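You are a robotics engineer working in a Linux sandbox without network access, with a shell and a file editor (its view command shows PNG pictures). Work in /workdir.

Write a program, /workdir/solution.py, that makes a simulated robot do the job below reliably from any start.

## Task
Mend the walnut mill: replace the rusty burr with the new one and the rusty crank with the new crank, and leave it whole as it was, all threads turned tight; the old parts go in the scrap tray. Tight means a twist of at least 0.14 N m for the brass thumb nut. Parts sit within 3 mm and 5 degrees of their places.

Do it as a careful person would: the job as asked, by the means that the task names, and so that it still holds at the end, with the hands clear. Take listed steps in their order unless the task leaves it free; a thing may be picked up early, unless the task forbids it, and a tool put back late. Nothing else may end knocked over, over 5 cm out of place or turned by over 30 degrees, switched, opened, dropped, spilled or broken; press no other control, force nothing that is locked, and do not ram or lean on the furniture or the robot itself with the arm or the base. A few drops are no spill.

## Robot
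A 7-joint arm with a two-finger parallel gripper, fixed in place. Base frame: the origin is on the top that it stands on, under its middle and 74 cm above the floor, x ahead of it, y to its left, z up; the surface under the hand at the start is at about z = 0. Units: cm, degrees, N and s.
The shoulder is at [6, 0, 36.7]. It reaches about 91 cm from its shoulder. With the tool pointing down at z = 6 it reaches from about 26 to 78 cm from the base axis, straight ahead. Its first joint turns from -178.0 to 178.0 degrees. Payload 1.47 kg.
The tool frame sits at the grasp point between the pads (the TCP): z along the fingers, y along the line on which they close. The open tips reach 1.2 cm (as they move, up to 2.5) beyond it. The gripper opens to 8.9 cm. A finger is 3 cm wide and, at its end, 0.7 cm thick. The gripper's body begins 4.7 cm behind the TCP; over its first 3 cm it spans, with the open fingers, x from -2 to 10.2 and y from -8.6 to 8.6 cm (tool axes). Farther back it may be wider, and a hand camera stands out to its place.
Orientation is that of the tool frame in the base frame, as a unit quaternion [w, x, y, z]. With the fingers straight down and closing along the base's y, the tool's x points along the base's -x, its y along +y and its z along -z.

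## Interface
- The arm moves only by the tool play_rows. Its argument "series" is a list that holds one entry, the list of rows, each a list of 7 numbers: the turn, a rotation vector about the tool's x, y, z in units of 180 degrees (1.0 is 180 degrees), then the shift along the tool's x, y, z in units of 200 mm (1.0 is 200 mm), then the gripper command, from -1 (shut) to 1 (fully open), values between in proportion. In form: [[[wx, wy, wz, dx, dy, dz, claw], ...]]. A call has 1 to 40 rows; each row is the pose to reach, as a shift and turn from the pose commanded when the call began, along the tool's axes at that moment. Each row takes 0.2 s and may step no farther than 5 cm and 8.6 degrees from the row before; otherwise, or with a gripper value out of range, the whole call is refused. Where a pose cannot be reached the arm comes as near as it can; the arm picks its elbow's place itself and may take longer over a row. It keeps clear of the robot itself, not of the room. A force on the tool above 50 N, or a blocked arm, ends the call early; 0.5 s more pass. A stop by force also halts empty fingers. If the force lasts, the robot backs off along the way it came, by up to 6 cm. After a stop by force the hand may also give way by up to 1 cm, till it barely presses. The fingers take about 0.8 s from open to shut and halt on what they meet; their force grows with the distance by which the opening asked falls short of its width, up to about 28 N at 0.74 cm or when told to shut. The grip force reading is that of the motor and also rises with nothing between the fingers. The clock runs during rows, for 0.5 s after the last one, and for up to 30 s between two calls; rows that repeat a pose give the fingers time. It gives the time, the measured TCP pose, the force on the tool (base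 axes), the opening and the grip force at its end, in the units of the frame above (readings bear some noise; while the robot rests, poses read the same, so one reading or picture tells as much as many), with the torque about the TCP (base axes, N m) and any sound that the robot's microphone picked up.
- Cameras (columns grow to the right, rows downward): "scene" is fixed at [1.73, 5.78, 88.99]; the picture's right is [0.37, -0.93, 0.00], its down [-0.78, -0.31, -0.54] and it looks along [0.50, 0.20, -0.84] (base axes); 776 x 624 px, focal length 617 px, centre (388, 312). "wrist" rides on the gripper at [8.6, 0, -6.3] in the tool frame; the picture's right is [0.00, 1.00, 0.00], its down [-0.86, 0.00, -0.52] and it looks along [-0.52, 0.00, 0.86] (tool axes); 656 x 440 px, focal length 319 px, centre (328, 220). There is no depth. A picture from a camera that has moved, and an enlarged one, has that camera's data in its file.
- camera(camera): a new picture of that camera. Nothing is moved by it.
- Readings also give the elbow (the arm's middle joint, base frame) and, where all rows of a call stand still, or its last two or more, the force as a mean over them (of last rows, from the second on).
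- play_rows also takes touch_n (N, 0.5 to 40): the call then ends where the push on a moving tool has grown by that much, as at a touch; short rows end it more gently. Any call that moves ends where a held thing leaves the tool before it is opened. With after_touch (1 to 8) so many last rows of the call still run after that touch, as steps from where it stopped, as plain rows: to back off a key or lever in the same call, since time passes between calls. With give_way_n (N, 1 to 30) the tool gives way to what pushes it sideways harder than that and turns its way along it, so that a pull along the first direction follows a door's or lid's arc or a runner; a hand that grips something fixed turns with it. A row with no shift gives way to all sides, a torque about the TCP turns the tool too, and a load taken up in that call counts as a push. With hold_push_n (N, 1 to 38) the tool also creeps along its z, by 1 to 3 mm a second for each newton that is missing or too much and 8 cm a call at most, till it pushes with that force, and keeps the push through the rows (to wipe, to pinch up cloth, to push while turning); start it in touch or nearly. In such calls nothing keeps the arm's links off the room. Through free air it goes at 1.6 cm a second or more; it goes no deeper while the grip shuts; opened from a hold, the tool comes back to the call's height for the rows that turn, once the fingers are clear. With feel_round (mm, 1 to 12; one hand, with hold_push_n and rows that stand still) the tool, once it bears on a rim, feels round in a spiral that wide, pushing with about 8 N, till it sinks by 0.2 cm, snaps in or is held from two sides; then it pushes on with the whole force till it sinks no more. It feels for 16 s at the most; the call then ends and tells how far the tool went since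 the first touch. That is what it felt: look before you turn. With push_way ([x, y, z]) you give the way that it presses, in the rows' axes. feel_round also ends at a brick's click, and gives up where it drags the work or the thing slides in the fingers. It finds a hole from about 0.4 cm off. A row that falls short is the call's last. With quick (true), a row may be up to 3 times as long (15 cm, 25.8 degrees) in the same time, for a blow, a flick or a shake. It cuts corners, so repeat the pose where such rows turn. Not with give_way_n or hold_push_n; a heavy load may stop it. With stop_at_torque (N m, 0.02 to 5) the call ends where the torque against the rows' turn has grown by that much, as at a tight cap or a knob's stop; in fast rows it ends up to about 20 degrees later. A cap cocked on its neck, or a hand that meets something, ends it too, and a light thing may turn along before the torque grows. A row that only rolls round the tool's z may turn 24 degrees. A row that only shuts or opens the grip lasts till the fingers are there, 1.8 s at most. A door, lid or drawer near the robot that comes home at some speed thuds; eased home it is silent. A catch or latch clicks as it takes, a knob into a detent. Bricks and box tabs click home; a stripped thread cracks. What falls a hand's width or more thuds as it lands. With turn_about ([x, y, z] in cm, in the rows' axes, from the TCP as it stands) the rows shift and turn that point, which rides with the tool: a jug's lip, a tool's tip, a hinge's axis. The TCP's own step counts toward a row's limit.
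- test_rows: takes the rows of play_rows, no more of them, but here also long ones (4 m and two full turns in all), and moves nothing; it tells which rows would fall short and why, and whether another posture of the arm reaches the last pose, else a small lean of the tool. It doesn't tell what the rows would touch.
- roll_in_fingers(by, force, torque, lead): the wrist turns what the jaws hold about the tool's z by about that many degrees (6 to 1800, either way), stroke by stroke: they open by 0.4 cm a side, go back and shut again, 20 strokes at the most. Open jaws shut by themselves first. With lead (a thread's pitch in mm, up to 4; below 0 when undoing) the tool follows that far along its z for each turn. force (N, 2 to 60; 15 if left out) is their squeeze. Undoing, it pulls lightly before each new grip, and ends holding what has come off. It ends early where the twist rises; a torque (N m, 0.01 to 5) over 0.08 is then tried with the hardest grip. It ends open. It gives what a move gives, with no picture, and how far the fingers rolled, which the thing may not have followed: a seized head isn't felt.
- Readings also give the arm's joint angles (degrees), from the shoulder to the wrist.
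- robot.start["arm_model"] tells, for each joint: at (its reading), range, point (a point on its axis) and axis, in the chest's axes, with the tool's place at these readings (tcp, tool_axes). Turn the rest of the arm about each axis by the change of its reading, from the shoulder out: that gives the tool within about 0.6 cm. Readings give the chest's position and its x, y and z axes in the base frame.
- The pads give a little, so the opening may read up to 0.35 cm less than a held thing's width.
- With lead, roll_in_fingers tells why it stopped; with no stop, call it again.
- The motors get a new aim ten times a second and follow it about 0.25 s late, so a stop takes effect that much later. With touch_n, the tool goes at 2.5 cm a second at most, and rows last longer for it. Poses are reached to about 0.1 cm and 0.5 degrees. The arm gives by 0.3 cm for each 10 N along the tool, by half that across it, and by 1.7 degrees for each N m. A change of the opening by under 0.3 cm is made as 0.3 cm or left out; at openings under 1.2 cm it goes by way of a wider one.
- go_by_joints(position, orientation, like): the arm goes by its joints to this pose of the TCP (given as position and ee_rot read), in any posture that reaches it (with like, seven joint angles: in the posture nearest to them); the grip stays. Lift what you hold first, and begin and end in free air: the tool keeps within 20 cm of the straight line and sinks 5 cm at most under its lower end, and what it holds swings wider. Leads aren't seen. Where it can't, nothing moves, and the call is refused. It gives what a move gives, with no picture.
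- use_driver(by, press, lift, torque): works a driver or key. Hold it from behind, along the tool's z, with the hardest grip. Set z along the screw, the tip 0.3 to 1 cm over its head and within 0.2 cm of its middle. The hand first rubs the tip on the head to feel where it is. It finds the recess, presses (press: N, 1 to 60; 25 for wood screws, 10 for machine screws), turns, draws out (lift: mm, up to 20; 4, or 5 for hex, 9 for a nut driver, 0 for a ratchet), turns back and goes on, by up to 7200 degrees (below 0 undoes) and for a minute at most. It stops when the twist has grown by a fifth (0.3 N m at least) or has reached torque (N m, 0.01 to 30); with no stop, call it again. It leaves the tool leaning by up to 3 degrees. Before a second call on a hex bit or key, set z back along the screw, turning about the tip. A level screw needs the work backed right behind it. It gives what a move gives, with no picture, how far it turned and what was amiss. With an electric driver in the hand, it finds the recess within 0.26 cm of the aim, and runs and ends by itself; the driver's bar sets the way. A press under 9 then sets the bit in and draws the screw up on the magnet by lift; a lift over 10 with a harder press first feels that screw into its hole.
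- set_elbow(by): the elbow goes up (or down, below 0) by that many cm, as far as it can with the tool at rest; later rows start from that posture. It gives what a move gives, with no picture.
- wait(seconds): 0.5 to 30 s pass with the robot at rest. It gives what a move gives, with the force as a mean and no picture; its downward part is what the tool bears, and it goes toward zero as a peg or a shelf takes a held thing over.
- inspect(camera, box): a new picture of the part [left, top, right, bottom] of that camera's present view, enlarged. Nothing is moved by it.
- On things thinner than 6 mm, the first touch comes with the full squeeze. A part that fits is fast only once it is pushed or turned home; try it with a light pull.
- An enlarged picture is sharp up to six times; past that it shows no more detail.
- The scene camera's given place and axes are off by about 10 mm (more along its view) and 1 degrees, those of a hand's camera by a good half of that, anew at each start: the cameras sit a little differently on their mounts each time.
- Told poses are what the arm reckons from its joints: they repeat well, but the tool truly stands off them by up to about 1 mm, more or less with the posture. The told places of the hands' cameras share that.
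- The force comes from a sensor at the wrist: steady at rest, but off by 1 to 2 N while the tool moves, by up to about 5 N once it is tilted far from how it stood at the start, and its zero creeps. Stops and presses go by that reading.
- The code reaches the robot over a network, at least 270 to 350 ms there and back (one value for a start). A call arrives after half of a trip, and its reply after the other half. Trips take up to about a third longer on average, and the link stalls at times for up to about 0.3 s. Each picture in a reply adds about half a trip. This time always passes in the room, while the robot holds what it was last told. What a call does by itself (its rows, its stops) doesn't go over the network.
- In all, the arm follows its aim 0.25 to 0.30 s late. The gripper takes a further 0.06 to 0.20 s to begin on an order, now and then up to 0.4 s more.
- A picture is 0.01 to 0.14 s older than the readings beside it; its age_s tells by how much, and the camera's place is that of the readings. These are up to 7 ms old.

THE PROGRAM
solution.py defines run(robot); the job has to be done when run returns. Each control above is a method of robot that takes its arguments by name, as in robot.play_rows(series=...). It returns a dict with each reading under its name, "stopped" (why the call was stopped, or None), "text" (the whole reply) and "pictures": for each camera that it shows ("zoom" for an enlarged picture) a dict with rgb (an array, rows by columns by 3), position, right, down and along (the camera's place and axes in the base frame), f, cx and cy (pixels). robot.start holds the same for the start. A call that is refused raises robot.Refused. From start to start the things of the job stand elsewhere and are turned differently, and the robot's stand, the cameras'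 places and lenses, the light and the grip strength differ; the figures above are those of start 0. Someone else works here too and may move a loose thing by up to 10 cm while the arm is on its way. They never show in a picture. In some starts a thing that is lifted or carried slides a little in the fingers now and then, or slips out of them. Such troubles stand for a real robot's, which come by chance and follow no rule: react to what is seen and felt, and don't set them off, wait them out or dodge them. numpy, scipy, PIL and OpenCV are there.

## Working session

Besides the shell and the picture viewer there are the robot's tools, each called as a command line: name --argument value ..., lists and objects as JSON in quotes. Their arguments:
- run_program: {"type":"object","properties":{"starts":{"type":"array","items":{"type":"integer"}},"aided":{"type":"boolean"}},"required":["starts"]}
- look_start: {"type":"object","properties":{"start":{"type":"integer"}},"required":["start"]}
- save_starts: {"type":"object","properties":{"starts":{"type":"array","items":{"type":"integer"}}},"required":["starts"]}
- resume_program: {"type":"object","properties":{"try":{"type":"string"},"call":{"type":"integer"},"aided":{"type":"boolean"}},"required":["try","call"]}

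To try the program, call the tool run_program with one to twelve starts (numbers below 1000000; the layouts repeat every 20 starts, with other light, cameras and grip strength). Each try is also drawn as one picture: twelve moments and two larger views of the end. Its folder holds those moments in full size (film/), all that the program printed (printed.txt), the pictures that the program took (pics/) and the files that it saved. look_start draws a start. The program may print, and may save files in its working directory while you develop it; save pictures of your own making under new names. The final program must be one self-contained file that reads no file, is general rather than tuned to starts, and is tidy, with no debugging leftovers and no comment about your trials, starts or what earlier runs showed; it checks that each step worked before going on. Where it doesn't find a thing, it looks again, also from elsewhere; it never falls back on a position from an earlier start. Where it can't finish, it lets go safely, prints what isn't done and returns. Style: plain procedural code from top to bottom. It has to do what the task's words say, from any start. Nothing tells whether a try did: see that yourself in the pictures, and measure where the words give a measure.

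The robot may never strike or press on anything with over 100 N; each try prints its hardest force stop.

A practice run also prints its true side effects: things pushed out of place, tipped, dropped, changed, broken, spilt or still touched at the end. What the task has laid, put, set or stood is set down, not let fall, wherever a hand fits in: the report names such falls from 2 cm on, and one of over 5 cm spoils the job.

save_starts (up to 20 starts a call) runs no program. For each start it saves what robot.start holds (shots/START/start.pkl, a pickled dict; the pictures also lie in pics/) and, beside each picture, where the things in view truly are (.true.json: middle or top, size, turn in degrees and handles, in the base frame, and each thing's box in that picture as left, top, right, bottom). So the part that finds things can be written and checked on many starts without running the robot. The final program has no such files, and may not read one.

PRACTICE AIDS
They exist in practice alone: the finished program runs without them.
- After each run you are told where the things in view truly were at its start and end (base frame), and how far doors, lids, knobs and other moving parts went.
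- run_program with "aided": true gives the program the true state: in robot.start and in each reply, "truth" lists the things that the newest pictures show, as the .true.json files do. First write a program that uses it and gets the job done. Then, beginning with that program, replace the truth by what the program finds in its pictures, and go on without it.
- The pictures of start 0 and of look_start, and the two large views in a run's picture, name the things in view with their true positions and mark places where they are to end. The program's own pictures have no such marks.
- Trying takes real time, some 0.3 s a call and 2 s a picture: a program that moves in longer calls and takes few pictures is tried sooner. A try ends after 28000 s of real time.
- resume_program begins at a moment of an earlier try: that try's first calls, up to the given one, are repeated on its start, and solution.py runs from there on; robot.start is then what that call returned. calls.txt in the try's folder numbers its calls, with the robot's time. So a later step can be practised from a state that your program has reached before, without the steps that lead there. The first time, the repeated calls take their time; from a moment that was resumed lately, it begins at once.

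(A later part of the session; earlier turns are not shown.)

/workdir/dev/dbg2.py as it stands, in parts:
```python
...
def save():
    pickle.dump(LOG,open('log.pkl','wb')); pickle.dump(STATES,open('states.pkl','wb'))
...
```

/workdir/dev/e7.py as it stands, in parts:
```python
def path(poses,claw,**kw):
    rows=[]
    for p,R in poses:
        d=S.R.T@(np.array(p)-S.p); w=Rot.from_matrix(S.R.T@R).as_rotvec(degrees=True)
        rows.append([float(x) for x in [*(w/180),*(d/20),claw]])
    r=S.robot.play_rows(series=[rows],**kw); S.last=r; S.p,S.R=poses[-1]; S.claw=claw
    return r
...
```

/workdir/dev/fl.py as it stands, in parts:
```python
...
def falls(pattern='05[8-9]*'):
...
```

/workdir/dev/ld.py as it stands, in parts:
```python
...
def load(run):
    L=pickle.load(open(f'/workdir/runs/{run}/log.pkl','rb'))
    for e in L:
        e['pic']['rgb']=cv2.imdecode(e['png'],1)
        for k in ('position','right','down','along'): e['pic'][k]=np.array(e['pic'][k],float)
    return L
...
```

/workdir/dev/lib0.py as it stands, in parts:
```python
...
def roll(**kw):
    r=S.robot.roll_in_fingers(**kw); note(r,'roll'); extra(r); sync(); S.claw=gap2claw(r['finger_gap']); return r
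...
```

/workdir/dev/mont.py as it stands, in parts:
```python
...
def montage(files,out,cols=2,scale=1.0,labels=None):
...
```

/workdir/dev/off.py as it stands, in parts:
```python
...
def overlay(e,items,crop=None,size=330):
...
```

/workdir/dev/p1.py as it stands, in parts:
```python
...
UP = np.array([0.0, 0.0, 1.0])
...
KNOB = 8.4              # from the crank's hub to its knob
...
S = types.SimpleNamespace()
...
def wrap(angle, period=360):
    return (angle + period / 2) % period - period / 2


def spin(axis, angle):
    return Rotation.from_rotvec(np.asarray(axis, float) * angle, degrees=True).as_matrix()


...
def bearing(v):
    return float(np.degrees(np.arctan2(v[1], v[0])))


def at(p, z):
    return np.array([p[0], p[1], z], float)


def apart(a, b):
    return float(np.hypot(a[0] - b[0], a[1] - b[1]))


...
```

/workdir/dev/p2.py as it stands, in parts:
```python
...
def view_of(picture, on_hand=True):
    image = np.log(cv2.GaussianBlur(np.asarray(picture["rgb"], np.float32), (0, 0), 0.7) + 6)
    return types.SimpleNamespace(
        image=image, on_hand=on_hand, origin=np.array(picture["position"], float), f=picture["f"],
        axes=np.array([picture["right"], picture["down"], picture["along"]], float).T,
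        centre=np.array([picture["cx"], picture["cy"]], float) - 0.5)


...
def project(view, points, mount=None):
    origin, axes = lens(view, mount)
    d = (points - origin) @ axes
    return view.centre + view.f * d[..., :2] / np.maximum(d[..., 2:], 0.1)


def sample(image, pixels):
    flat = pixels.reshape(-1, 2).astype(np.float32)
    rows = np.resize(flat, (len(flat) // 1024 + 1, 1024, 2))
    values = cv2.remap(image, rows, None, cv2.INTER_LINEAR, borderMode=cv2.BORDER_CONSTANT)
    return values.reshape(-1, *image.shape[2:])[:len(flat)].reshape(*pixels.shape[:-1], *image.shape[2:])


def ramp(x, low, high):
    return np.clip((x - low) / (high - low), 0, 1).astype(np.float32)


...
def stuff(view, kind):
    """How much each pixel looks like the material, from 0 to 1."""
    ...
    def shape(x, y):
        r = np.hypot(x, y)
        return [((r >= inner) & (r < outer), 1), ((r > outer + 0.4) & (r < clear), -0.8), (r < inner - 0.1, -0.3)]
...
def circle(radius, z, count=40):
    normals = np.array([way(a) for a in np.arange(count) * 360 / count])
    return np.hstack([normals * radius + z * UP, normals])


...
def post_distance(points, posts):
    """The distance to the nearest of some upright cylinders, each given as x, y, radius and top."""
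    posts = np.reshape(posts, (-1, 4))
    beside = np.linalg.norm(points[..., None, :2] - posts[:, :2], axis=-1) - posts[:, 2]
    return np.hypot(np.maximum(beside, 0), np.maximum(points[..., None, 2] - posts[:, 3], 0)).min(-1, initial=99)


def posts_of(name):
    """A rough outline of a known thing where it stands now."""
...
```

View /workdir/dev/m1.png

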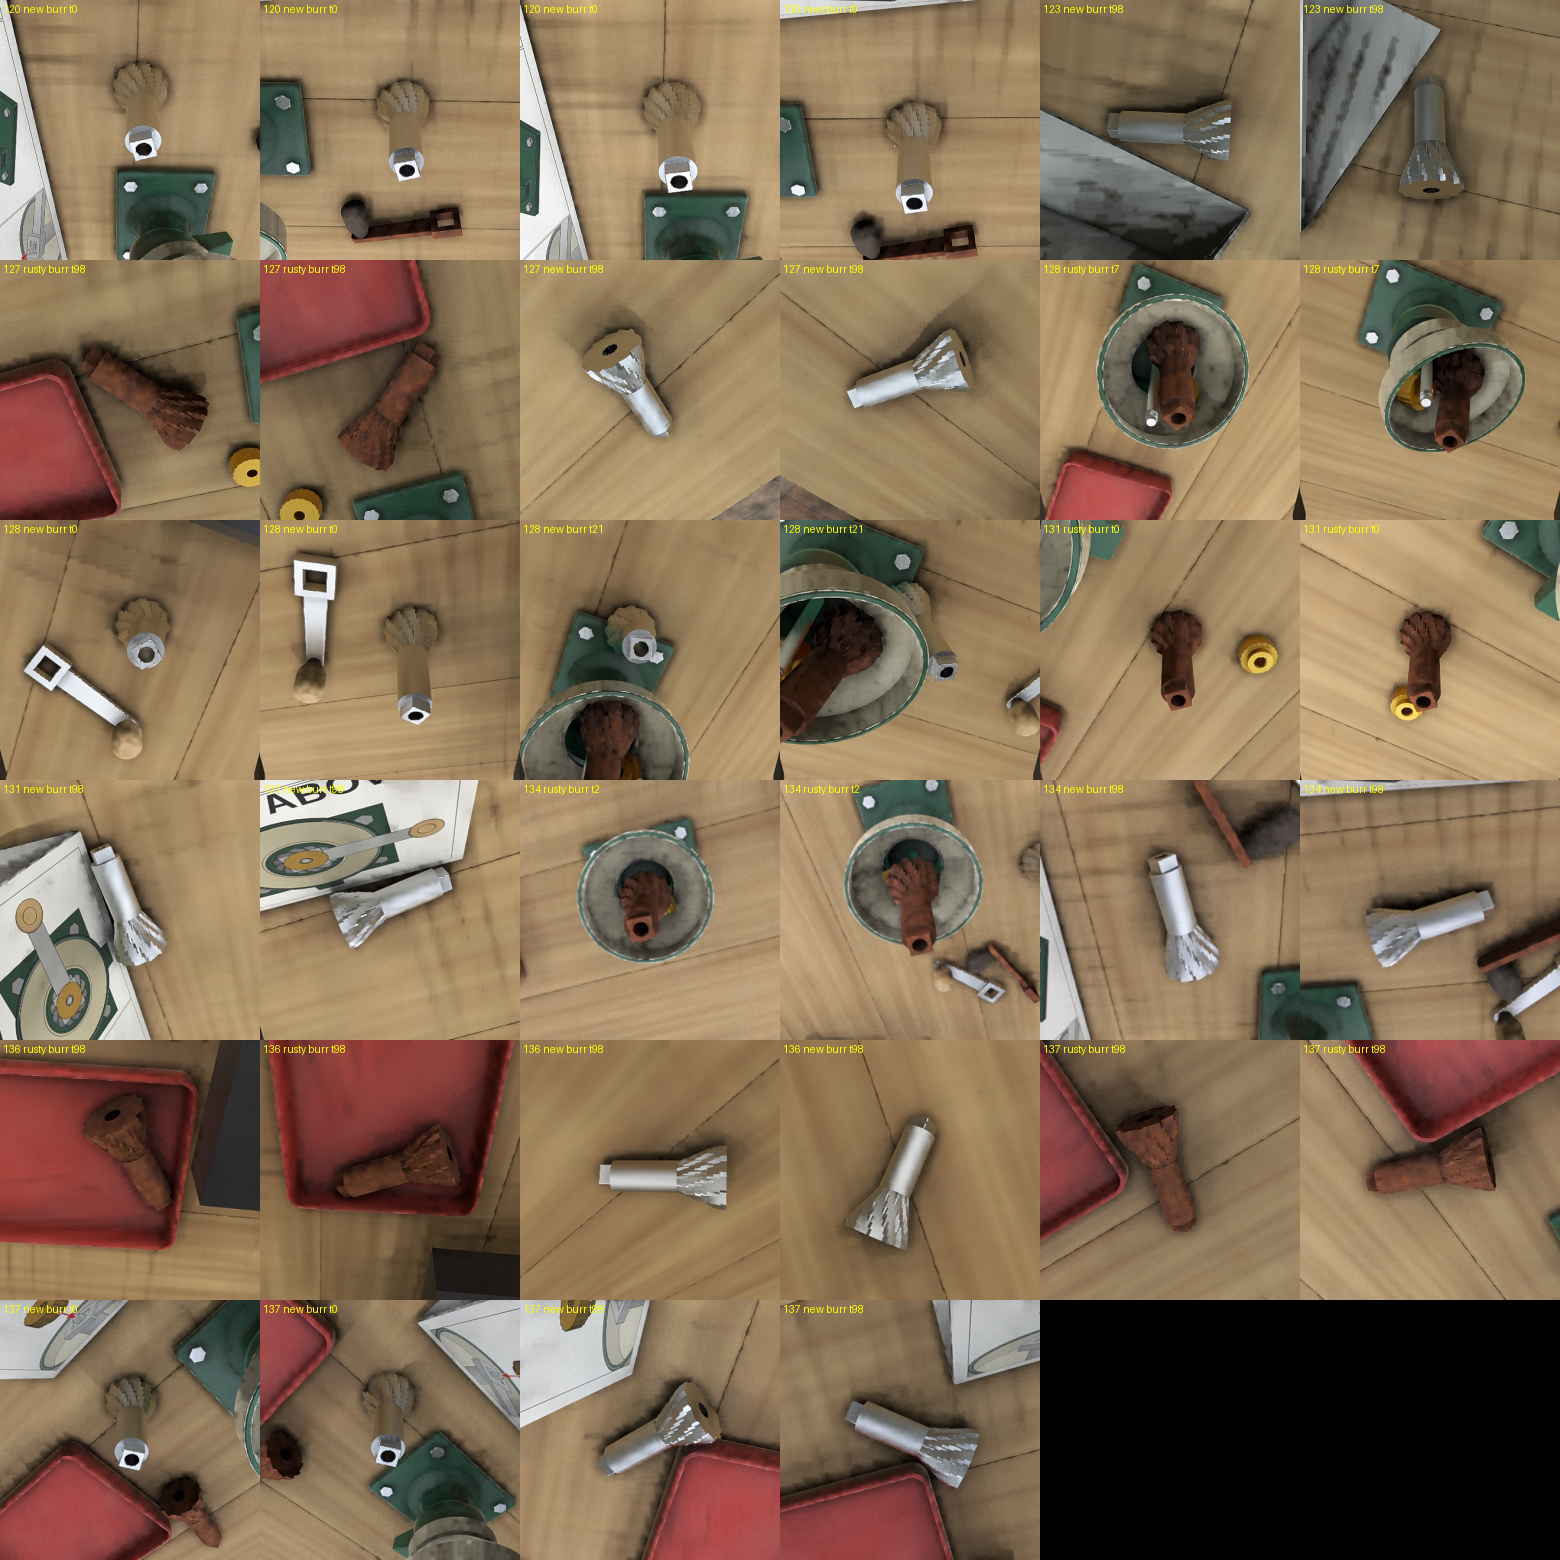

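```bash
cd /workdir/dev; python3 fl.py crank 1; cp m1.png m0.png; python3 fl.py nut 2; python3 - <<'EOF'
from PIL import Image
a=Image.open('/workdir/dev/m0.png'); b=Image.open('/workdir/dev/m1.png')
M=Image.new('RGB',(a.width,a.height+b.height)); M.paste(a,(0,0)); M.paste(b,(0,a.height)); M.save('/workdir/dev/m1.png')
EOF
grep -h "hopper" ../runs/058_start120/log.txt ../runs/058_start128/log.txt ../runs/057_start115/log.txt | head -20
```

```text
      T 129 enamel hopper [52.9, 23.2, 10.2] -131.0 19
      T 161 enamel hopper [52.9, 23.2, 10.2] -130.0 19
      T 94 enamel hopper [50.1, -7.0, 9.8] -179.0 0
      T 148 enamel hopper [48.4, -6.5, 10.1] -174.0 23
      T 226 enamel hopper [48.5, -6.6, 10.2] -174.0 20
      T 318 enamel hopper [48.5, -6.6, 10.1] -174.0 20
      T 202 enamel hopper [43.8, 26.8, 9.8] -139.0 0
```

View /workdir/dev/m1.png

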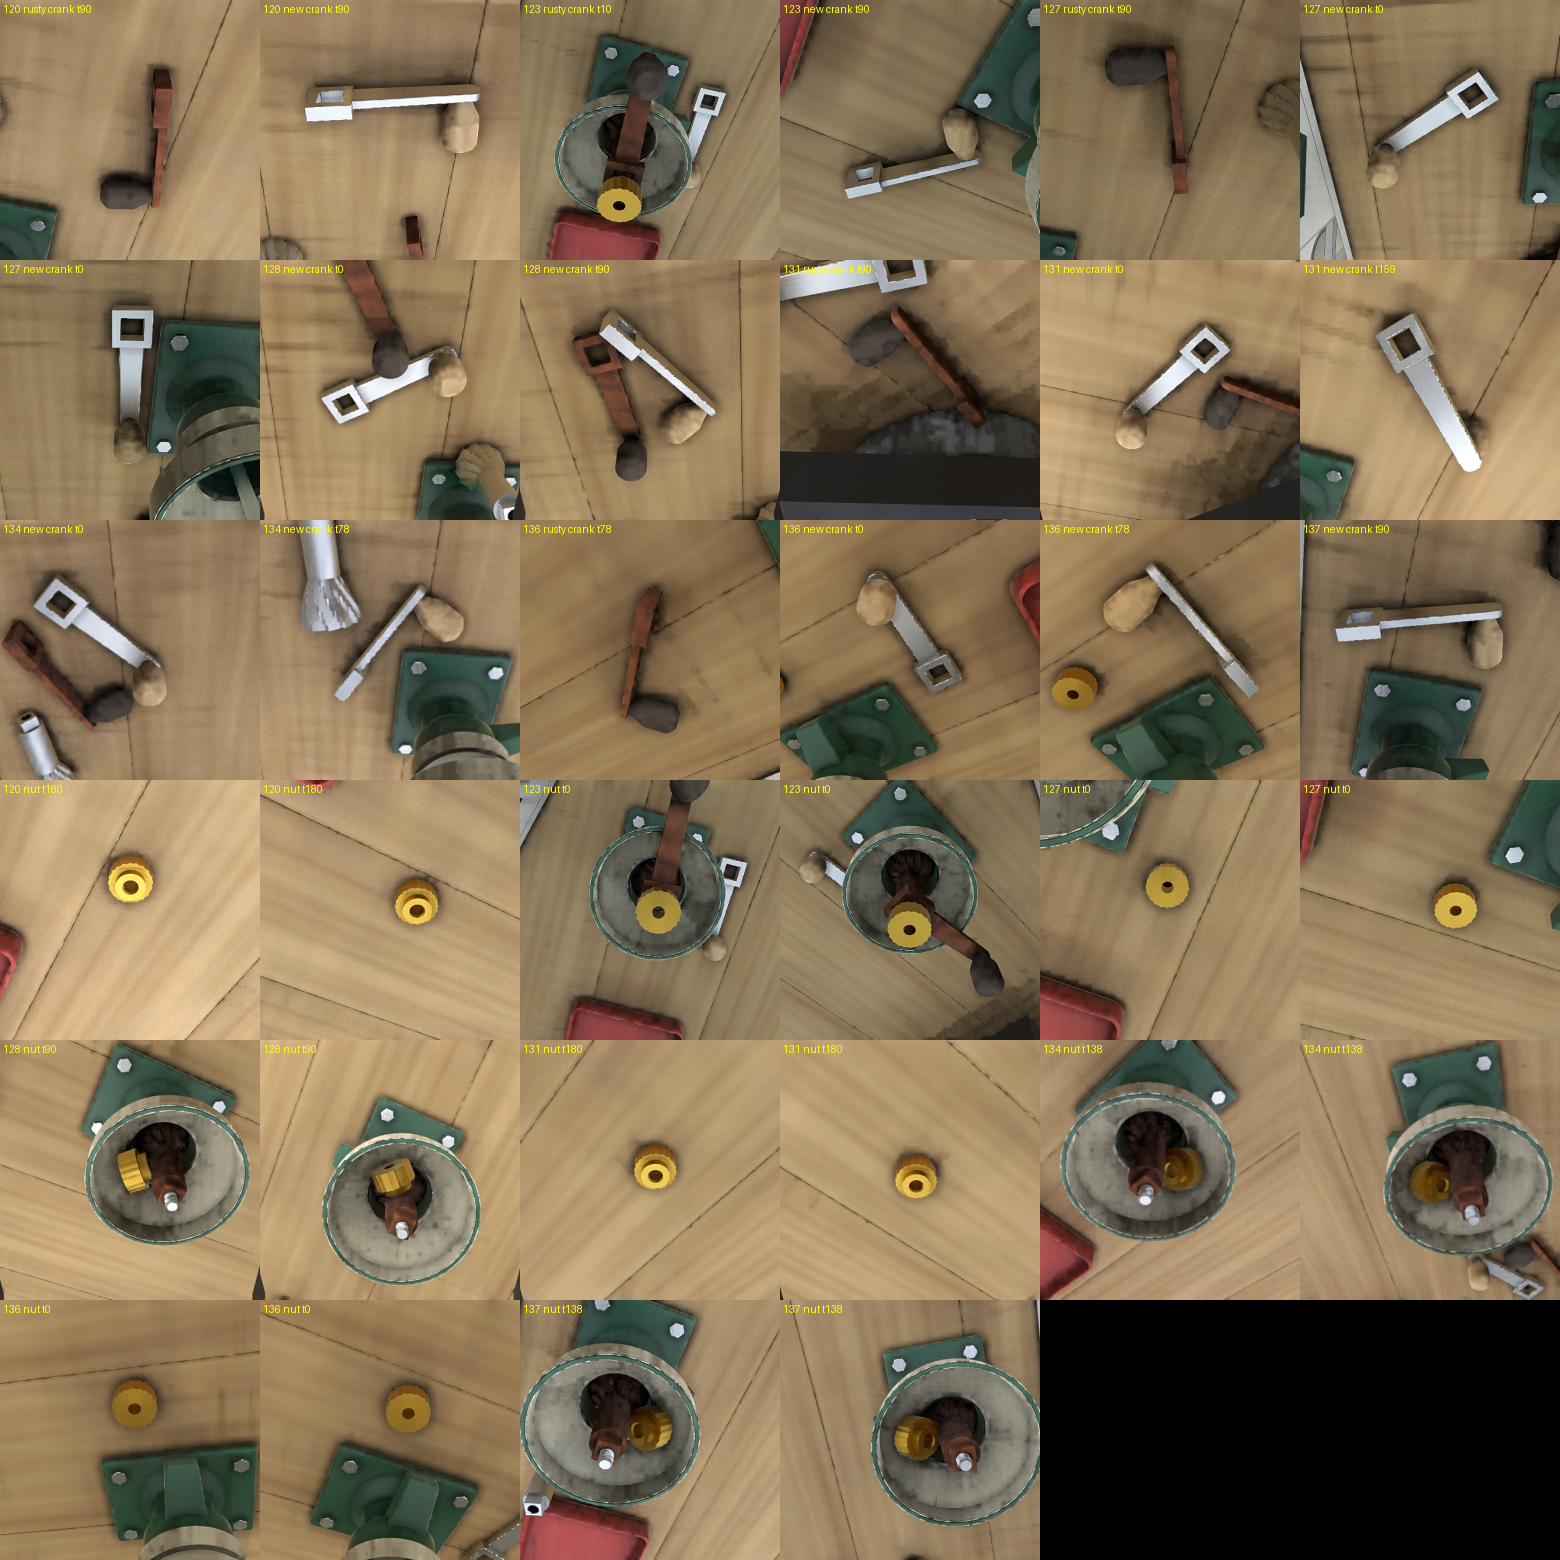

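```bash
cd /workdir/dev; cat > p4.py <<'EOF'


# ---------------------------------------------------------------- fallen parts

def turned(x, *rings):
    return np.vstack([circle(radius, z, 14)[:, :3] for radius, z in rings]) + [x, 0, 0]


def block(xs, width, zs):
    return np.array(list(itertools.product(xs, (-width / 2, width / 2), zs)), float)


def solids_of(name):
    """The convex pieces of a part, in its own frame; the last one is its hole."""
    if name == "nut":
        return [turned(0, (1.5, 0), (1.5, -1.3)), turned(0, (1.0, -1.2), (1.0, -1.9)), turned(0, (0.43, 0), (0.43, -1.9))]
    if "burr" in name:
        return [turned(0, (1.1, -0.9), (1.1, -5.4)), turned(0, (1.2, -5.3), (2.2, -8.7)),
                block((-0.7, 0.7), 1.4, (0, -1)), turned(0, (0.47, 0), (0.47, -8.7))]
    return [block((-1.4, 1.4), 2.8, (0, -1.1)), block((1.3, 9.1), 1.6, (-0.5, -1.1)),
            turned(KNOB, (0.6, -0.6), (1.17, 1.0), (1.17, 2.6), (0.7, 3.4)), block((-0.79, 0.79), 1.58, (0, -1.1))]


def model_of(name):
    """Points on a part's edges, with the edge's run and both faces' normals, and points on its faces."""
    hulls, edges, faces = [spatial.ConvexHull(s) for s in solids_of(name)], [], []
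    rng = np.random.default_rng(0)
    for hull in hulls:
        for i, corners in enumerate(hull.points[hull.simplices]):
            normal = hull.equations[i, :3]
            area = np.linalg.norm(np.cross(corners[1] - corners[0], corners[2] - corners[0])) / 2
            faces += [(rng.dirichlet([1, 1, 1]) @ corners, normal) for _ in range(int(area * 2.5 + rng.random()))]
            for k, j in enumerate(hull.neighbors[i]):
                a, b = np.delete(corners, k, axis=0)
                count = int(np.linalg.norm(b - a) / 0.8) + 1
                if j > i and normal @ hull.equations[j, :3] < 0.999:
                    edges += [(a + (b - a) * (t + 0.5) / count, (b - a) / count, normal, hull.equations[j, :3]) for t in range(count)]
    edges, faces = np.array(edges, np.float32), np.array(faces, np.float32)

    def outside(points):
        return np.all([(points @ h.equations[:, :3].T + h.equations[:, 3]).max(1) > -0.02 for h in hulls[:-1]], axis=0)

    metal = (faces[:, 0, 2] < 0.01) & (np.hypot(*faces[:, 0, :2].T) > 0.5)
    return edges[outside(edges[:, 0])], faces[outside(faces[:, 0]) & metal]


def material_of(name):
    return {"nut": "brass", "new": "steel", "rusty": "rust"}[name.split()[0]]


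def clues(view, name, point, blur):
    """A view shrunk to 12 pixels a cm, with its match to the part's material and its edges in eight directions."""
    scale = 12 * np.linalg.norm(point - view.origin) / view.f
    small = types.SimpleNamespace(**{**vars(view), "f": view.f * scale, "centre": (view.centre + 0.5) * scale - 0.5})
    small.image = cv2.resize(view.image, None, fx=scale, fy=scale, interpolation=cv2.INTER_AREA)
    dx, dy = (ndimage.gaussian_filter(small.image, (0.7, 0.7, 0), order) for order in ((0, 1, 0), (1, 0, 0)))
    slopes = [ramp(np.linalg.norm(dx * s - dy * c, axis=2), 0.02, 0.14) for c, s, _ in map(way, np.arange(8) * 22.5)]
    maps = np.array(slopes - 0.7 * np.mean(slopes, axis=0) * 0 + 0)
    small.slopes = ndimage.gaussian_filter(maps, (0, 12 * blur, 12 * blur))
    small.colour = ndimage.gaussian_filter(stuff(small, material_of(name)), 12 * blur)
    return small


def likeness(views, name, model, p, Q):
    """How well the part's colour and its edges fit the views, for each of many poses."""
    edges, faces = (np.einsum("nij,mkj->knmi", Q.astype(np.float32), m, optimize=True) for m in model)
    on_edges, on_faces, colour, sharpness = edges[0] + p[:, None], faces[0] + p[:, None], 0, 0
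    for v in views:
        sight = p - v.origin
        sight = (sight / np.linalg.norm(sight, axis=1, keepdims=True))[:, None]
        facing = -(faces[1] * sight).sum(2)
        shown = np.maximum(facing, 0)
        if material_of(name) == "steel":
            # Steel is pale only where it mirrors what is above the bench.
            shown = shown * ramp(sight[..., 2] + 2 * facing * faces[1, ..., 2], -0.1, 0.3)
        colour = colour + (shown * (sample(v.colour, project(v, on_faces)) - 0.4)).sum(1) / 2.5
        one, other = (edges[2] * sight).sum(2) < 0, (edges[3] * sight).sum(2) < 0
        shown = (one != other) | one & ((model[0][:, 2] * model[0][:, 3]).sum(1) < 0.5)
        pixels, run = project(v, on_edges), edges[1] @ v.axes[:, :2]
        sector = np.round(np.arctan2(run[..., 1], run[..., 0]) * 8 / np.pi).astype(int) % 8
        x, y = np.moveaxis(np.clip(pixels + 0.5, 0, np.array(v.colour.shape[::-1]) - 1).astype(int), -1, 0)
        sharpness = sharpness + (shown * np.linalg.norm(run, axis=2) * (v.slopes[sector, y, x] - 0.15)).sum(1)
    lowest = on_edges[..., 2].min(1)
    return (colour + 0.6 * sharpness) / len(views) - 4 * np.maximum(-lowest, 0) - 0.8 * np.clip(lowest, 0, 2)


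def fit_fallen(views, name, point):
    """The pose of a part that lies anyhow near a point, and how well it fits."""
    model, rng = model_of(name), np.random.default_rng(0)
    spots = point + np.moveaxis(np.mgrid[-5:5:0.3, -5:5:0.3, -5:5:0.3], 0, -1).reshape(-1, 3)
    levels = [[clues(v, name, point, blur) for v in views] for blur in (0.3, 0.12, 0.04)]
    seen = np.sort([sample(v.colour, project(v, spots)) for v in levels[1]], axis=0)
    weight = (seen[:2].mean(0) ** 3 + 1e-6) * (spots[:, 2] > 0) * np.exp(-((spots - point) ** 2).sum(1) / 12)
    count = 4000
    tilt = rng.choice([0, 0, 0, 90, 90, 90, 100, 170, 180, 45, 135], count) + rng.normal(0, 6, count)
    Q = Rotation.from_euler("ZX", np.c_[rng.uniform(0, 360, count), tilt * rng.choice([-1, 1], count)], degrees=True).as_matrix()
    anchor = model[1][rng.integers(len(model[1]), size=count), 0]
    p = spots[rng.choice(len(spots), count, p=weight / weight.sum())] - np.einsum("nij,nj->ni", Q, anchor)
    middle = model[1][:, 0].mean(0)
    score = np.concatenate([likeness(levels[0], name, model, p[i:i + 500], Q[i:i + 500]) for i in range(0, count, 500)])
    for level, keep, shift, turn, rounds in [(0, 60, 0.6, 14, 5), (1, 24, 0.25, 8, 8), (2, 8, 0.1, 3, 10), (2, 2, 0.04, 1.5, 10)]:
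        best = np.argsort(-score)[:keep]
        p, Q = p[best], Q[best]
        for _ in range(rounds):
            size = np.tile(np.linspace(0, 1.3, 14), keep)[:, None]
            p, Q = np.repeat(p + Q @ middle, 14, axis=0), np.repeat(Q, 14, axis=0)
            Q = Rotation.from_rotvec(rng.normal(0, turn, p.shape) * size, degrees=True).as_matrix() @ Q
            p = p + rng.normal(0, shift, p.shape) * size - Q @ middle
            score = likeness(levels[level], name, model, p, Q)
            best = score.reshape(keep, 14).argmax(1) + 14 * np.arange(keep)
            p, Q, score = p[best], Q[best], score[best]
    return p[score.argmax()], Q[score.argmax()], float(score.max())
EOF
cat > t4.py <<'EOF'
from fl import *
exec(open('/workdir/dev/p4.py').read())
import os
CEN={'nut':[0,0,-0.95],'burr':[0,0,-4.35],'crank':[4.05,0,1.15]}
def cases():
    if os.path.exists('/tmp/cases.pkl'): return pickle.load(open('/tmp/cases.pkl','rb'))
    C=[]
    for f in falls():
        f.pop('L')
        for e in f['first']+f['survey']+f['close']+[f['mark']]: e['pic']=dict(e['pic']); e['pic'].pop('rgb',None)
        C.append(f)
    pickle.dump(C,open('/tmp/cases.pkl','wb')); return C
def vw(e):
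    e['pic']['rgb']=cv2.imdecode(e['png'],1); v=view_of(e['pic']); e['v']=v; return v
def free(f):
    for e in f['first']+f['survey']+f['close']: e.pop('v',None); e['pic'].pop('rgb',None)
if __name__=='__main__':
    ims=[];lab=[]
    for i,f in enumerate(cases()):
        if not f['close'] or not any(a in f['part'] or a==str(i) for a in sys.argv[1:]): continue
        S.mount=f['mark']['mount']; S.wood=f['mark']['wood']; name=f['part']; t=f['truth']; c=np.array(t['centre'])
        views=[vw(e) for e in f['close']]
        pt=c+np.random.default_rng(i).normal(0,0.8,3)+(UP*4 if name=='new burr' and t['tilt']<30 else 0)
        t0=time.time(); p,Q,sc=fit_fallen(views,name,pt)
        err=p+Q@CEN[name.split()[-1]]-c; tilt=np.degrees(np.arccos(Q[2,2]))
        print(i,f['run'][-3:],name,'err',err,'tilt %.0f true %d'%(tilt,t['tilt']),'yaw %.0f'%wrap(bearing(Q[:,0])-t['yaw']) if 'crank' in name else '','score %.1f'%sc,'%.0fs'%(time.time()-t0),'BAD' if np.linalg.norm(err)>0.5 or abs(tilt-t['tilt'])>10 else '',flush=True)
        ims.append(overlay(f['close'][0],[(model_of(name)[0][:,0],p,Q,(0,255,255))],size=220)); lab.append('%d %s'%(i,name)); free(f)
    montage(ims,'m1.png',7,1,lab)
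EOF
python3 t4.py nut burr crank
```

```text
0 120 nut err [-0.05  0.1   0.67] tilt 179 true 180  score 14.3 1s BAD
1 120 rusty crank err [-0.05  0.09  0.03] tilt 90 true 90 yaw -1 score 29.1 3s 
2 120 new burr err [-0.04  0.09 -0.06] tilt 1 true 0  score 13.1 3s 
3 120 new burr err [ 0.   -0.03 -0.01] tilt 1 true 0  score 13.3 3s 
4 120 new crank err [-0.06  0.05  0.02] tilt 92 true 90 yaw -0 score 26.1 2s 
5 123 nut err [-0.08 -0.19 -0.58] tilt 5 true 0  score 11.9 1s BAD
6 123 rusty crank err [-0.06  0.06 -0.14] tilt 6 true 10 yaw 1 score 23.8 3s 
7 123 new burr err [-0.99  4.88  1.01] tilt 84 true 98  score 12.9 3s BAD
8 123 new crank err [-0.06 -0.11  0.07] tilt 91 true 90 yaw 1 score 27.6 3s 
9 127 nut err [0.11 0.11 0.99] tilt 10 true 0  score 9.2 1s BAD
10 127 rusty crank err [0.05 0.12 0.03] tilt 90 true 90 yaw 0 score 29.7 2s 
11 127 rusty burr err [ 0.1  -0.03 -0.05] tilt 98 true 98  score 26.9 3s 
12 127 new burr err [0.12 0.02 0.05] tilt 98 true 98  score 21.1 3s 
13 127 new crank err [-0.01  0.12  0.02] tilt 2 true 0 yaw 1 score 31.8 3s 
14 127 new crank err [ 0.06  0.   -0.03] tilt 0 true 0 yaw -0 score 26.3 3s 
15 128 nut err [ 0.1   0.23 -0.68] tilt 154 true 90  score 10.4 1s BAD
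16 128 rusty burr err [-0.    0.   -0.08] tilt 7 true 7  score 23.3 2s 
17 128 new burr err [-0.01 -0.15 -0.07] tilt 1 true 0  score 13.6 2s 
18 128 new burr err [5.78 1.94 0.08] tilt 21 true 21  score 11.2 3s BAD
19 128 new crank err [ 0.09 -0.11 -0.02] tilt 2 true 0 yaw 0 score 30.5 3s 
20 128 new crank err [-0.01 -0.1   0.01] tilt 90 true 90 yaw -0 score 27.1 3s 
21 131 nut err [ 0.15 -0.06  0.13] tilt 172 true 180  score 11.8 1s 
22 131 rusty crank err [ 0.01 -0.17 -0.02] tilt 92 true 90 yaw 0 score 27.1 4s 
23 131 rusty burr err [ 0.02 -0.08 -0.07] tilt 0 true 0  score 28.3 3s 
24 131 new burr err [ 0.02 -0.03  0.04] tilt 98 true 98  score 21.4 3s 
25 131 new crank err [ 0.03 -0.16  0.06] tilt 1 true 0 yaw 0 score 29.5 3s 
26 131 new crank err [ 0.1  -0.05  0.07] tilt 160 true 159 yaw 0 score 24.0 3s 
27 134 nut err [0.02 0.15 0.4 ] tilt 157 true 138  score 10.1 1s BAD
28 134 rusty burr err [-0.05  0.01  0.01] tilt 2 true 2  score 24.2 3s 
29 134 new burr err [-0.07  0.04 -0.02] tilt 97 true 98  score 20.1 3s 
30 134 new crank err [-0.12  0.    0.05] tilt 1 true 0 yaw -1 score 30.6 3s 
31 134 new crank err [-0.09 -0.05  0.02] tilt 80 true 78 yaw -1 score 26.7 3s 
32 136 nut err [0.34 0.11 0.46] tilt 4 true 0  score 10.6 2s BAD
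33 136 rusty crank err [-0.04  0.1   0.09] tilt 77 true 78 yaw -0 score 29.4 3s 
34 136 rusty burr err [-0.02  0.08 -0.03] tilt 97 true 98  score 27.2 3s 
35 136 new burr err [-0.32 -0.16  0.03] tilt 97 true 98  score 18.1 4s 
36 136 new crank err [-0.04 -0.03 -0.01] tilt 2 true 0 yaw -0 score 30.8 4s 
37 136 new crank err [ 0.    0.11 -0.02] tilt 79 true 78 yaw 1 score 28.0 4s 
38 137 nut err [ 0.11 -0.02  0.18] tilt 138 true 138  score 10.9 2s 
39 137 rusty burr err [0.04 0.01 0.01] tilt 97 true 98  score 27.3 3s 
40 137 new burr err [ 0.02 -0.16  0.03] tilt 2 true 0  score 14.8 3s 
41 137 new burr err [ 0.07 -0.03  0.04] tilt 98 true 98  score 19.1 3s 
42 137 new crank err [ 0.07 -0.08  0.15] tilt 91 true 90 yaw -0 score 26.5 4s 
```

```bash
cd /workdir/dev; python3 - <<'EOF'
s=open('p4.py').read()
s=s.replace('''    """A view shrunk to 12 pixels a cm, with its match to the part's material and its edges in eight directions."""
    scale = 12 * np.linalg.norm(point - view.origin) / view.f''','''    """A shrunk view, with its match to the part's material and the strength of its edges in eight directions."""
    fine = 26 if name == "nut" else 13
    scale = fine * np.linalg.norm(point - view.origin) / view.f''')
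s=s.replace('''    maps = np.array(slopes - 0.7 * np.mean(slopes, axis=0) * 0 + 0)
    small.slopes = ndimage.gaussian_filter(maps, (0, 12 * blur, 12 * blur))
    small.colour = ndimage.gaussian_filter(stuff(small, material_of(name)), 12 * blur)''','''    small.slopes = ndimage.gaussian_filter(slopes - PAR[0] * np.roll(slopes, 4, axis=0), (0, blur, blur))
    small.colour = ndimage.gaussian_filter(stuff(small, material_of(name)), blur)''')
s=s.replace("for blur in (0.3, 0.12, 0.04)","for blur in (3.6, 1.5, 0.5)")
s=s.replace("(colour + 0.6 * sharpness)","(colour + PAR[1] * sharpness)").replace("0.8 * np.clip(lowest, 0, 2)","PAR[2] * np.clip(lowest, 0, 1)")
s=s.replace("(v.slopes[sector, y, x] - 0.15)","(v.slopes[sector, y, x] - PAR[3])")
s=s.replace("# ---------------------------------------------------------------- fallen parts","PAR=[0.7,0.8,2,0.1]\n# ---------------------------------------------------------------- fallen parts")
open('p4.py','w').write(s)
EOF
python3 t4.py nut 7 18 35
```

```text
0 120 nut err [-0.06  0.11  0.66] tilt 179 true 180  score 12.1 3s BAD
5 123 nut err [-0.04 -0.1  -0.51] tilt 1 true 0  score 9.6 3s BAD
7 123 new burr err [1.2  4.67 0.03] tilt 98 true 98  score 11.3 3s BAD
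9 127 nut err [0.1  0.23 0.45] tilt 14 true 0  score 5.8 3s BAD
15 128 nut err [ 0.02 -0.15 -0.65] tilt 93 true 90  score 6.9 3s BAD
18 128 new burr err [ 1.6   0.17 -0.24] tilt 6 true 21  score 5.8 3s BAD
21 131 nut err [0.26 0.07 0.14] tilt 172 true 180  score 7.6 3s 
27 134 nut err [ 0.19 -0.03  0.59] tilt 141 true 138  score 6.1 2s BAD
32 136 nut err [0.29 0.04 0.44] tilt 3 true 0  score 8.0 3s BAD
35 136 new burr err [-0.27 -0.03  0.03] tilt 98 true 98  score 16.4 3s 
38 137 nut err [ 0.14 -0.02  0.15] tilt 139 true 138  score 8.1 3s 
```

View /workdir/dev/m1.png

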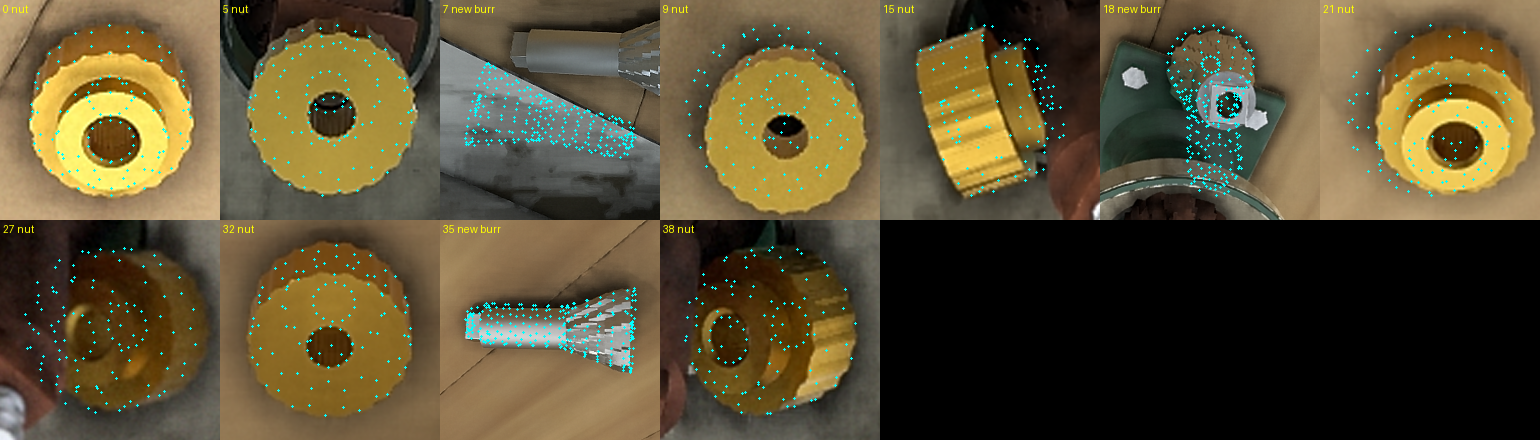

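```bash
cd /workdir/dev; python3 - <<'EOF'
s=open('p4.py').read()
s=s.replace('''        if material_of(name) == "steel":
            # Steel is pale only where it mirrors what is above the bench.''','''        if material_of(name) != "rust":
            # Bright metal shows its own colour only where it does not mirror the bench.''')
s+='''

def fresh_spots(name, views):
    """Where the part's material has turned up since the first survey, best first."""
    cells = at(S.mill, 0) + np.moveaxis(np.mgrid[-52:52:0.5, -52:52:0.5, 1:18:1.25], 0, -1)
    kind, fresh = material_of(name), []
    for now, before in zip(views, S.first_survey):
        change = sample(stuff(now, kind), project(now, cells)) - sample(ndimage.maximum_filter(stuff(before, kind), 5), project(before, cells))
        fresh.append(ndimage.gaussian_filter(np.maximum(change, 0), (2, 2, 0)))
    fresh = np.sort(fresh, axis=0)
    score = (fresh[-2] + fresh[:-2].sum(0) / 2) * (1 - 0.01 * cells[..., 2])
    others = [c for other in S.places if other not in ("mill", "tray", name) and material_of(other) == kind for c in posts_of(other)]
    found = []
    for _ in range(8):
        best = np.unravel_index(score.argmax(), score.shape)
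        if score[best] > 0.12 and post_distance(cells[best], others) > 0.5:
            found.append((score[best], cells[best]))
        score[np.linalg.norm((cells - cells[best]) * [1, 1, 0.5], axis=-1) < 6] = 0
    return found
'''
open('p4.py','w').write(s)
EOF
cat > t5.py <<'EOF'
from t4 import *
for i,f in enumerate(cases()):
    if not f['truth']: continue
    S.mount=f['mark']['mount']; S.wood=f['mark']['wood']; name=f['part']; t=f['truth']; c=np.array(t['centre'])
    S.places=f['mark']['places']; S.mill=S.places['mill'][0]
    S.first_survey=[vw(e) for e in f['first']]; views=[vw(e) for e in f['survey']]
    t0=time.time(); F=fresh_spots(name,views)
    print(i,f['run'][-3:],name,'t%d'%t['tilt'],'mill %.0f'%apart(c,S.mill),' | '.join('%.2f d%.1f z%.0f'%(s,apart(p,c),p[2]) for s,p in F[:4]),'%.0fs'%(time.time()-t0),flush=True); free(f)
EOF
python3 t4.py nut; python3 t5.py
```

```text
0 120 nut err [-0.04  0.1   0.66] tilt 180 true 180  score 12.1 3s BAD
5 123 nut err [-0.05 -0.08 -0.51] tilt 2 true 0  score 8.8 3s BAD
9 127 nut err [ 0.18 -0.03  0.26] tilt 20 true 0  score 6.1 3s BAD
15 128 nut err [ 0.01 -0.09 -1.04] tilt 173 true 90  score 5.6 3s BAD
21 131 nut err [-0.02  0.02  0.14] tilt 171 true 180  score 7.6 3s 
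27 134 nut err [0.01 0.16 0.34] tilt 171 true 138  score 6.1 3s BAD
32 136 nut err [0.34 0.08 0.31] tilt 4 true 0  score 7.6 3s 
38 137 nut err [0.11 0.03 0.18] tilt 137 true 138  score 6.9 3s 
0 120 nut t180 mill 16 2.01 d0.1 z1 | 0.27 d3.9 z11 0s
1 120 rusty crank t90 mill 17 1.37 d4.2 z1 | 1.08 d3.1 z1 | 0.30 d24.0 z1 | 0.30 d17.1 z12 0s
2 120 new burr t0 mill 14 1.28 d9.4 z11 | 0.84 d13.0 z11 | 0.78 d14.5 z17 | 0.69 d8.8 z2 0s
3 120 new burr t0 mill 15 1.29 d10.0 z12 | 0.81 d13.0 z11 | 0.76 d9.4 z4 | 0.71 d11.3 z1 0s
4 120 new crank t90 mill 30 1.30 d25.4 z11 | 0.76 d26.1 z11 | 0.73 d30.3 z17 | 0.70 d27.5 z1 0s
5 123 nut t0 mill 0  0s
6 123 rusty crank t10 mill 4  0s
7 123 new burr t98 mill 26 1.11 d2.4 z4 | 0.48 d3.6 z1 | 0.35 d7.3 z11 | 0.31 d23.1 z12 0s
8 123 new crank t90 mill 12 1.22 d3.9 z2 | 1.16 d34.9 z5 | 0.62 d39.8 z1 | 0.30 d29.7 z12 0s
9 127 nut t0 mill 11 2.12 d0.8 z1 | 0.26 d4.0 z11 0s
10 127 rusty crank t90 mill 22 1.44 d4.1 z1 | 1.00 d3.0 z1 | 0.31 d22.0 z12 | 0.29 d4.9 z11 0s
11 127 rusty burr t98 mill 13 2.63 d2.4 z1 | 1.42 d33.1 z1 | 1.09 d3.7 z1 | 1.03 d37.7 z1 0s
12 127 new burr t98 mill 29 1.93 d2.4 z2 | 1.29 d3.7 z1 | 1.24 d27.9 z12 | 0.68 d32.8 z5 1s
13 127 new crank t0 mill 13 1.95 d37.7 z2 | 1.29 d42.5 z1 | 1.22 d12.2 z12 | 0.66 d7.2 z6 0s
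14 127 new crank t0 mill 6 1.95 d32.7 z2 | 1.29 d37.1 z1 | 1.25 d1.8 z4 | 1.25 d6.8 z16 0s
15 128 nut t90 mill 2 1.09 d0.2 z8 0s
16 128 rusty burr t7 mill 3 1.05 d24.4 z1 | 0.92 d1.1 z7 | 0.47 d18.7 z5 | 0.34 d2.5 z17 0s
17 128 new burr t0 mill 29 1.00 d22.5 z10 | 0.57 d30.3 z8 | 0.52 d23.8 z1 | 0.37 d25.6 z1 0s
18 128 new burr t21 mill 8 1.15 d0.8 z8 | 0.58 d5.5 z1 | 0.40 d8.7 z7 | 0.38 d4.3 z1 0s
19 128 new crank t0 mill 16 1.67 d1.9 z1 | 1.17 d10.6 z8 | 0.65 d4.2 z8 | 0.51 d8.6 z1 0s
20 128 new crank t90 mill 25 1.17 d18.8 z8 | 0.56 d4.2 z2 | 0.53 d17.2 z1 | 0.46 d25.6 z14 0s
21 131 nut t180 mill 21 1.57 d0.6 z1 | 0.17 d3.2 z11 0s
22 131 rusty crank t90 mill 32 0.71 d4.2 z1 | 0.43 d3.1 z1 | 0.25 d32.6 z15 | 0.18 d35.8 z1 0s
23 131 rusty burr t0 mill 15 2.60 d0.4 z1 | 0.69 d40.7 z1 | 0.41 d3.0 z11 | 0.39 d34.9 z1 0s
24 131 new burr t98 mill 22 1.28 d21.4 z14 | 0.84 d2.1 z1 | 0.76 d16.8 z6 | 0.59 d19.9 z2 0s
25 131 new crank t0 mill 23 1.27 d22.7 z15 | 0.83 d27.2 z1 | 0.80 d22.8 z7 | 0.60 d17.9 z2 0s
26 131 new crank t159 mill 17 1.27 d16.6 z15 | 0.87 d25.7 z1 | 0.79 d17.6 z7 | 0.73 d2.4 z4 0s
27 134 nut t138 mill 2 0.74 d0.5 z8 0s
28 134 rusty burr t2 mill 0 0.89 d20.4 z1 | 0.65 d26.7 z1 | 0.34 d3.5 z5 | 0.31 d4.3 z5 0s
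29 134 new burr t98 mill 17 1.52 d1.3 z1 | 0.85 d4.3 z6 | 0.77 d14.1 z12 | 0.24 d15.3 z2 0s
30 134 new crank t0 mill 25 1.57 d12.3 z1 | 0.96 d16.4 z6 | 0.84 d3.7 z1 | 0.78 d20.8 z12 0s
31 134 new crank t78 mill 8 1.54 d11.0 z1 | 1.01 d5.9 z6 | 0.90 d3.4 z1 | 0.81 d5.1 z12 0s
32 136 nut t0 mill 10 1.82 d0.1 z2 | 0.22 d3.4 z12 0s
33 136 rusty crank t78 mill 17 1.48 d4.2 z1 | 0.49 d2.9 z1 | 0.41 d16.9 z14 | 0.23 d7.3 z10 0s
34 136 rusty burr t98 mill 34 1.49 d48.9 z1 | 1.41 d2.1 z1 | 0.95 d4.8 z10 | 0.52 d4.1 z1 0s
35 136 new burr t98 mill 36 1.22 d32.5 z12 | 0.91 d2.2 z1 | 0.71 d3.3 z7 | 0.62 d35.5 z4 0s
36 136 new crank t0 mill 13 1.95 d1.0 z1 | 1.21 d16.0 z12 | 0.90 d46.4 z1 | 0.72 d41.7 z7 0s
37 136 new crank t78 mill 10 1.30 d4.3 z1 | 1.23 d13.0 z12 | 0.91 d3.3 z1 | 0.90 d41.6 z1 0s
38 137 nut t138 mill 2 1.19 d0.7 z10 | 0.37 d4.4 z2 0s
39 137 rusty burr t98 mill 18 2.58 d2.4 z1 | 1.61 d3.7 z1 | 1.20 d36.5 z1 | 1.02 d3.4 z10 0s
40 137 new burr t0 mill 12 1.25 d12.3 z15 | 0.85 d14.2 z7 | 0.55 d14.5 z1 | 0.49 d20.1 z1 0s
41 137 new burr t98 mill 20 1.25 d22.7 z12 | 1.20 d2.0 z2 | 0.74 d21.7 z5 | 0.52 d16.6 z8 0s
42 137 new crank t90 mill 10 1.25 d6.3 z12 | 1.20 d26.7 z2 | 1.15 d4.6 z1 | 0.81 d3.1 z1 0s
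```

```bash
cd /workdir/dev; cat > t6.py <<'EOF'
from t4 import *
ims=[]
for i,f in enumerate(cases()):
    if i not in (0,9,32,5): continue
    S.mount=f['mark']['mount']; S.wood=f['mark']['wood']; name=f['part']; t=f['truth']; c=np.array(t['centre'])
    views=[vw(e) for e in f['close']]; model=model_of(name)
    Q=spin([1,0,0],t['tilt']); p=c-Q@CEN['nut']
    cl=[clues(v,name,c,0.5) for v in views]
    dz=np.arange(-0.6,1.0,0.1)
    print(i,c,len(model[0]),len(model[1]),likeness(cl,name,model,p+dz[:,None]*UP,np.array([Q]*len(dz))))
    for e in f['close']: ims.append(overlay(e,[(model[0][:,0],p,Q,(0,255,255))],size=260))
montage(ims,'m1.png',4,1)
EOF
python3 t6.py
```

```text
0 [51.4 39.5  1. ] 112 75 [2.62 3.09 3.18 3.84 5.19 5.91 6.13 6.12 6.34 6.98 7.69 8.27 8.76 8.53 7.05 5.6 ]
5 [17.  45.  16.1] 112 75 [ 6.29  6.07  5.5   4.99  4.05  2.97  1.95  1.51  1.42  1.4   1.06  1.15  1.08  0.52 -0.14 -0.57]
9 [53.5 34.   1. ] 112 75 [1.19 1.8  2.4  2.97 3.51 4.22 4.42 4.36 4.26 4.18 3.99 3.79 3.82 3.73 3.83 3.8 ]
32 [52.6 17.5  1. ] 112 75 [2.71 3.25 3.51 3.96 4.3  4.65 4.89 4.89 4.69 4.13 3.63 3.09 2.55 1.86 1.27 0.83]
```

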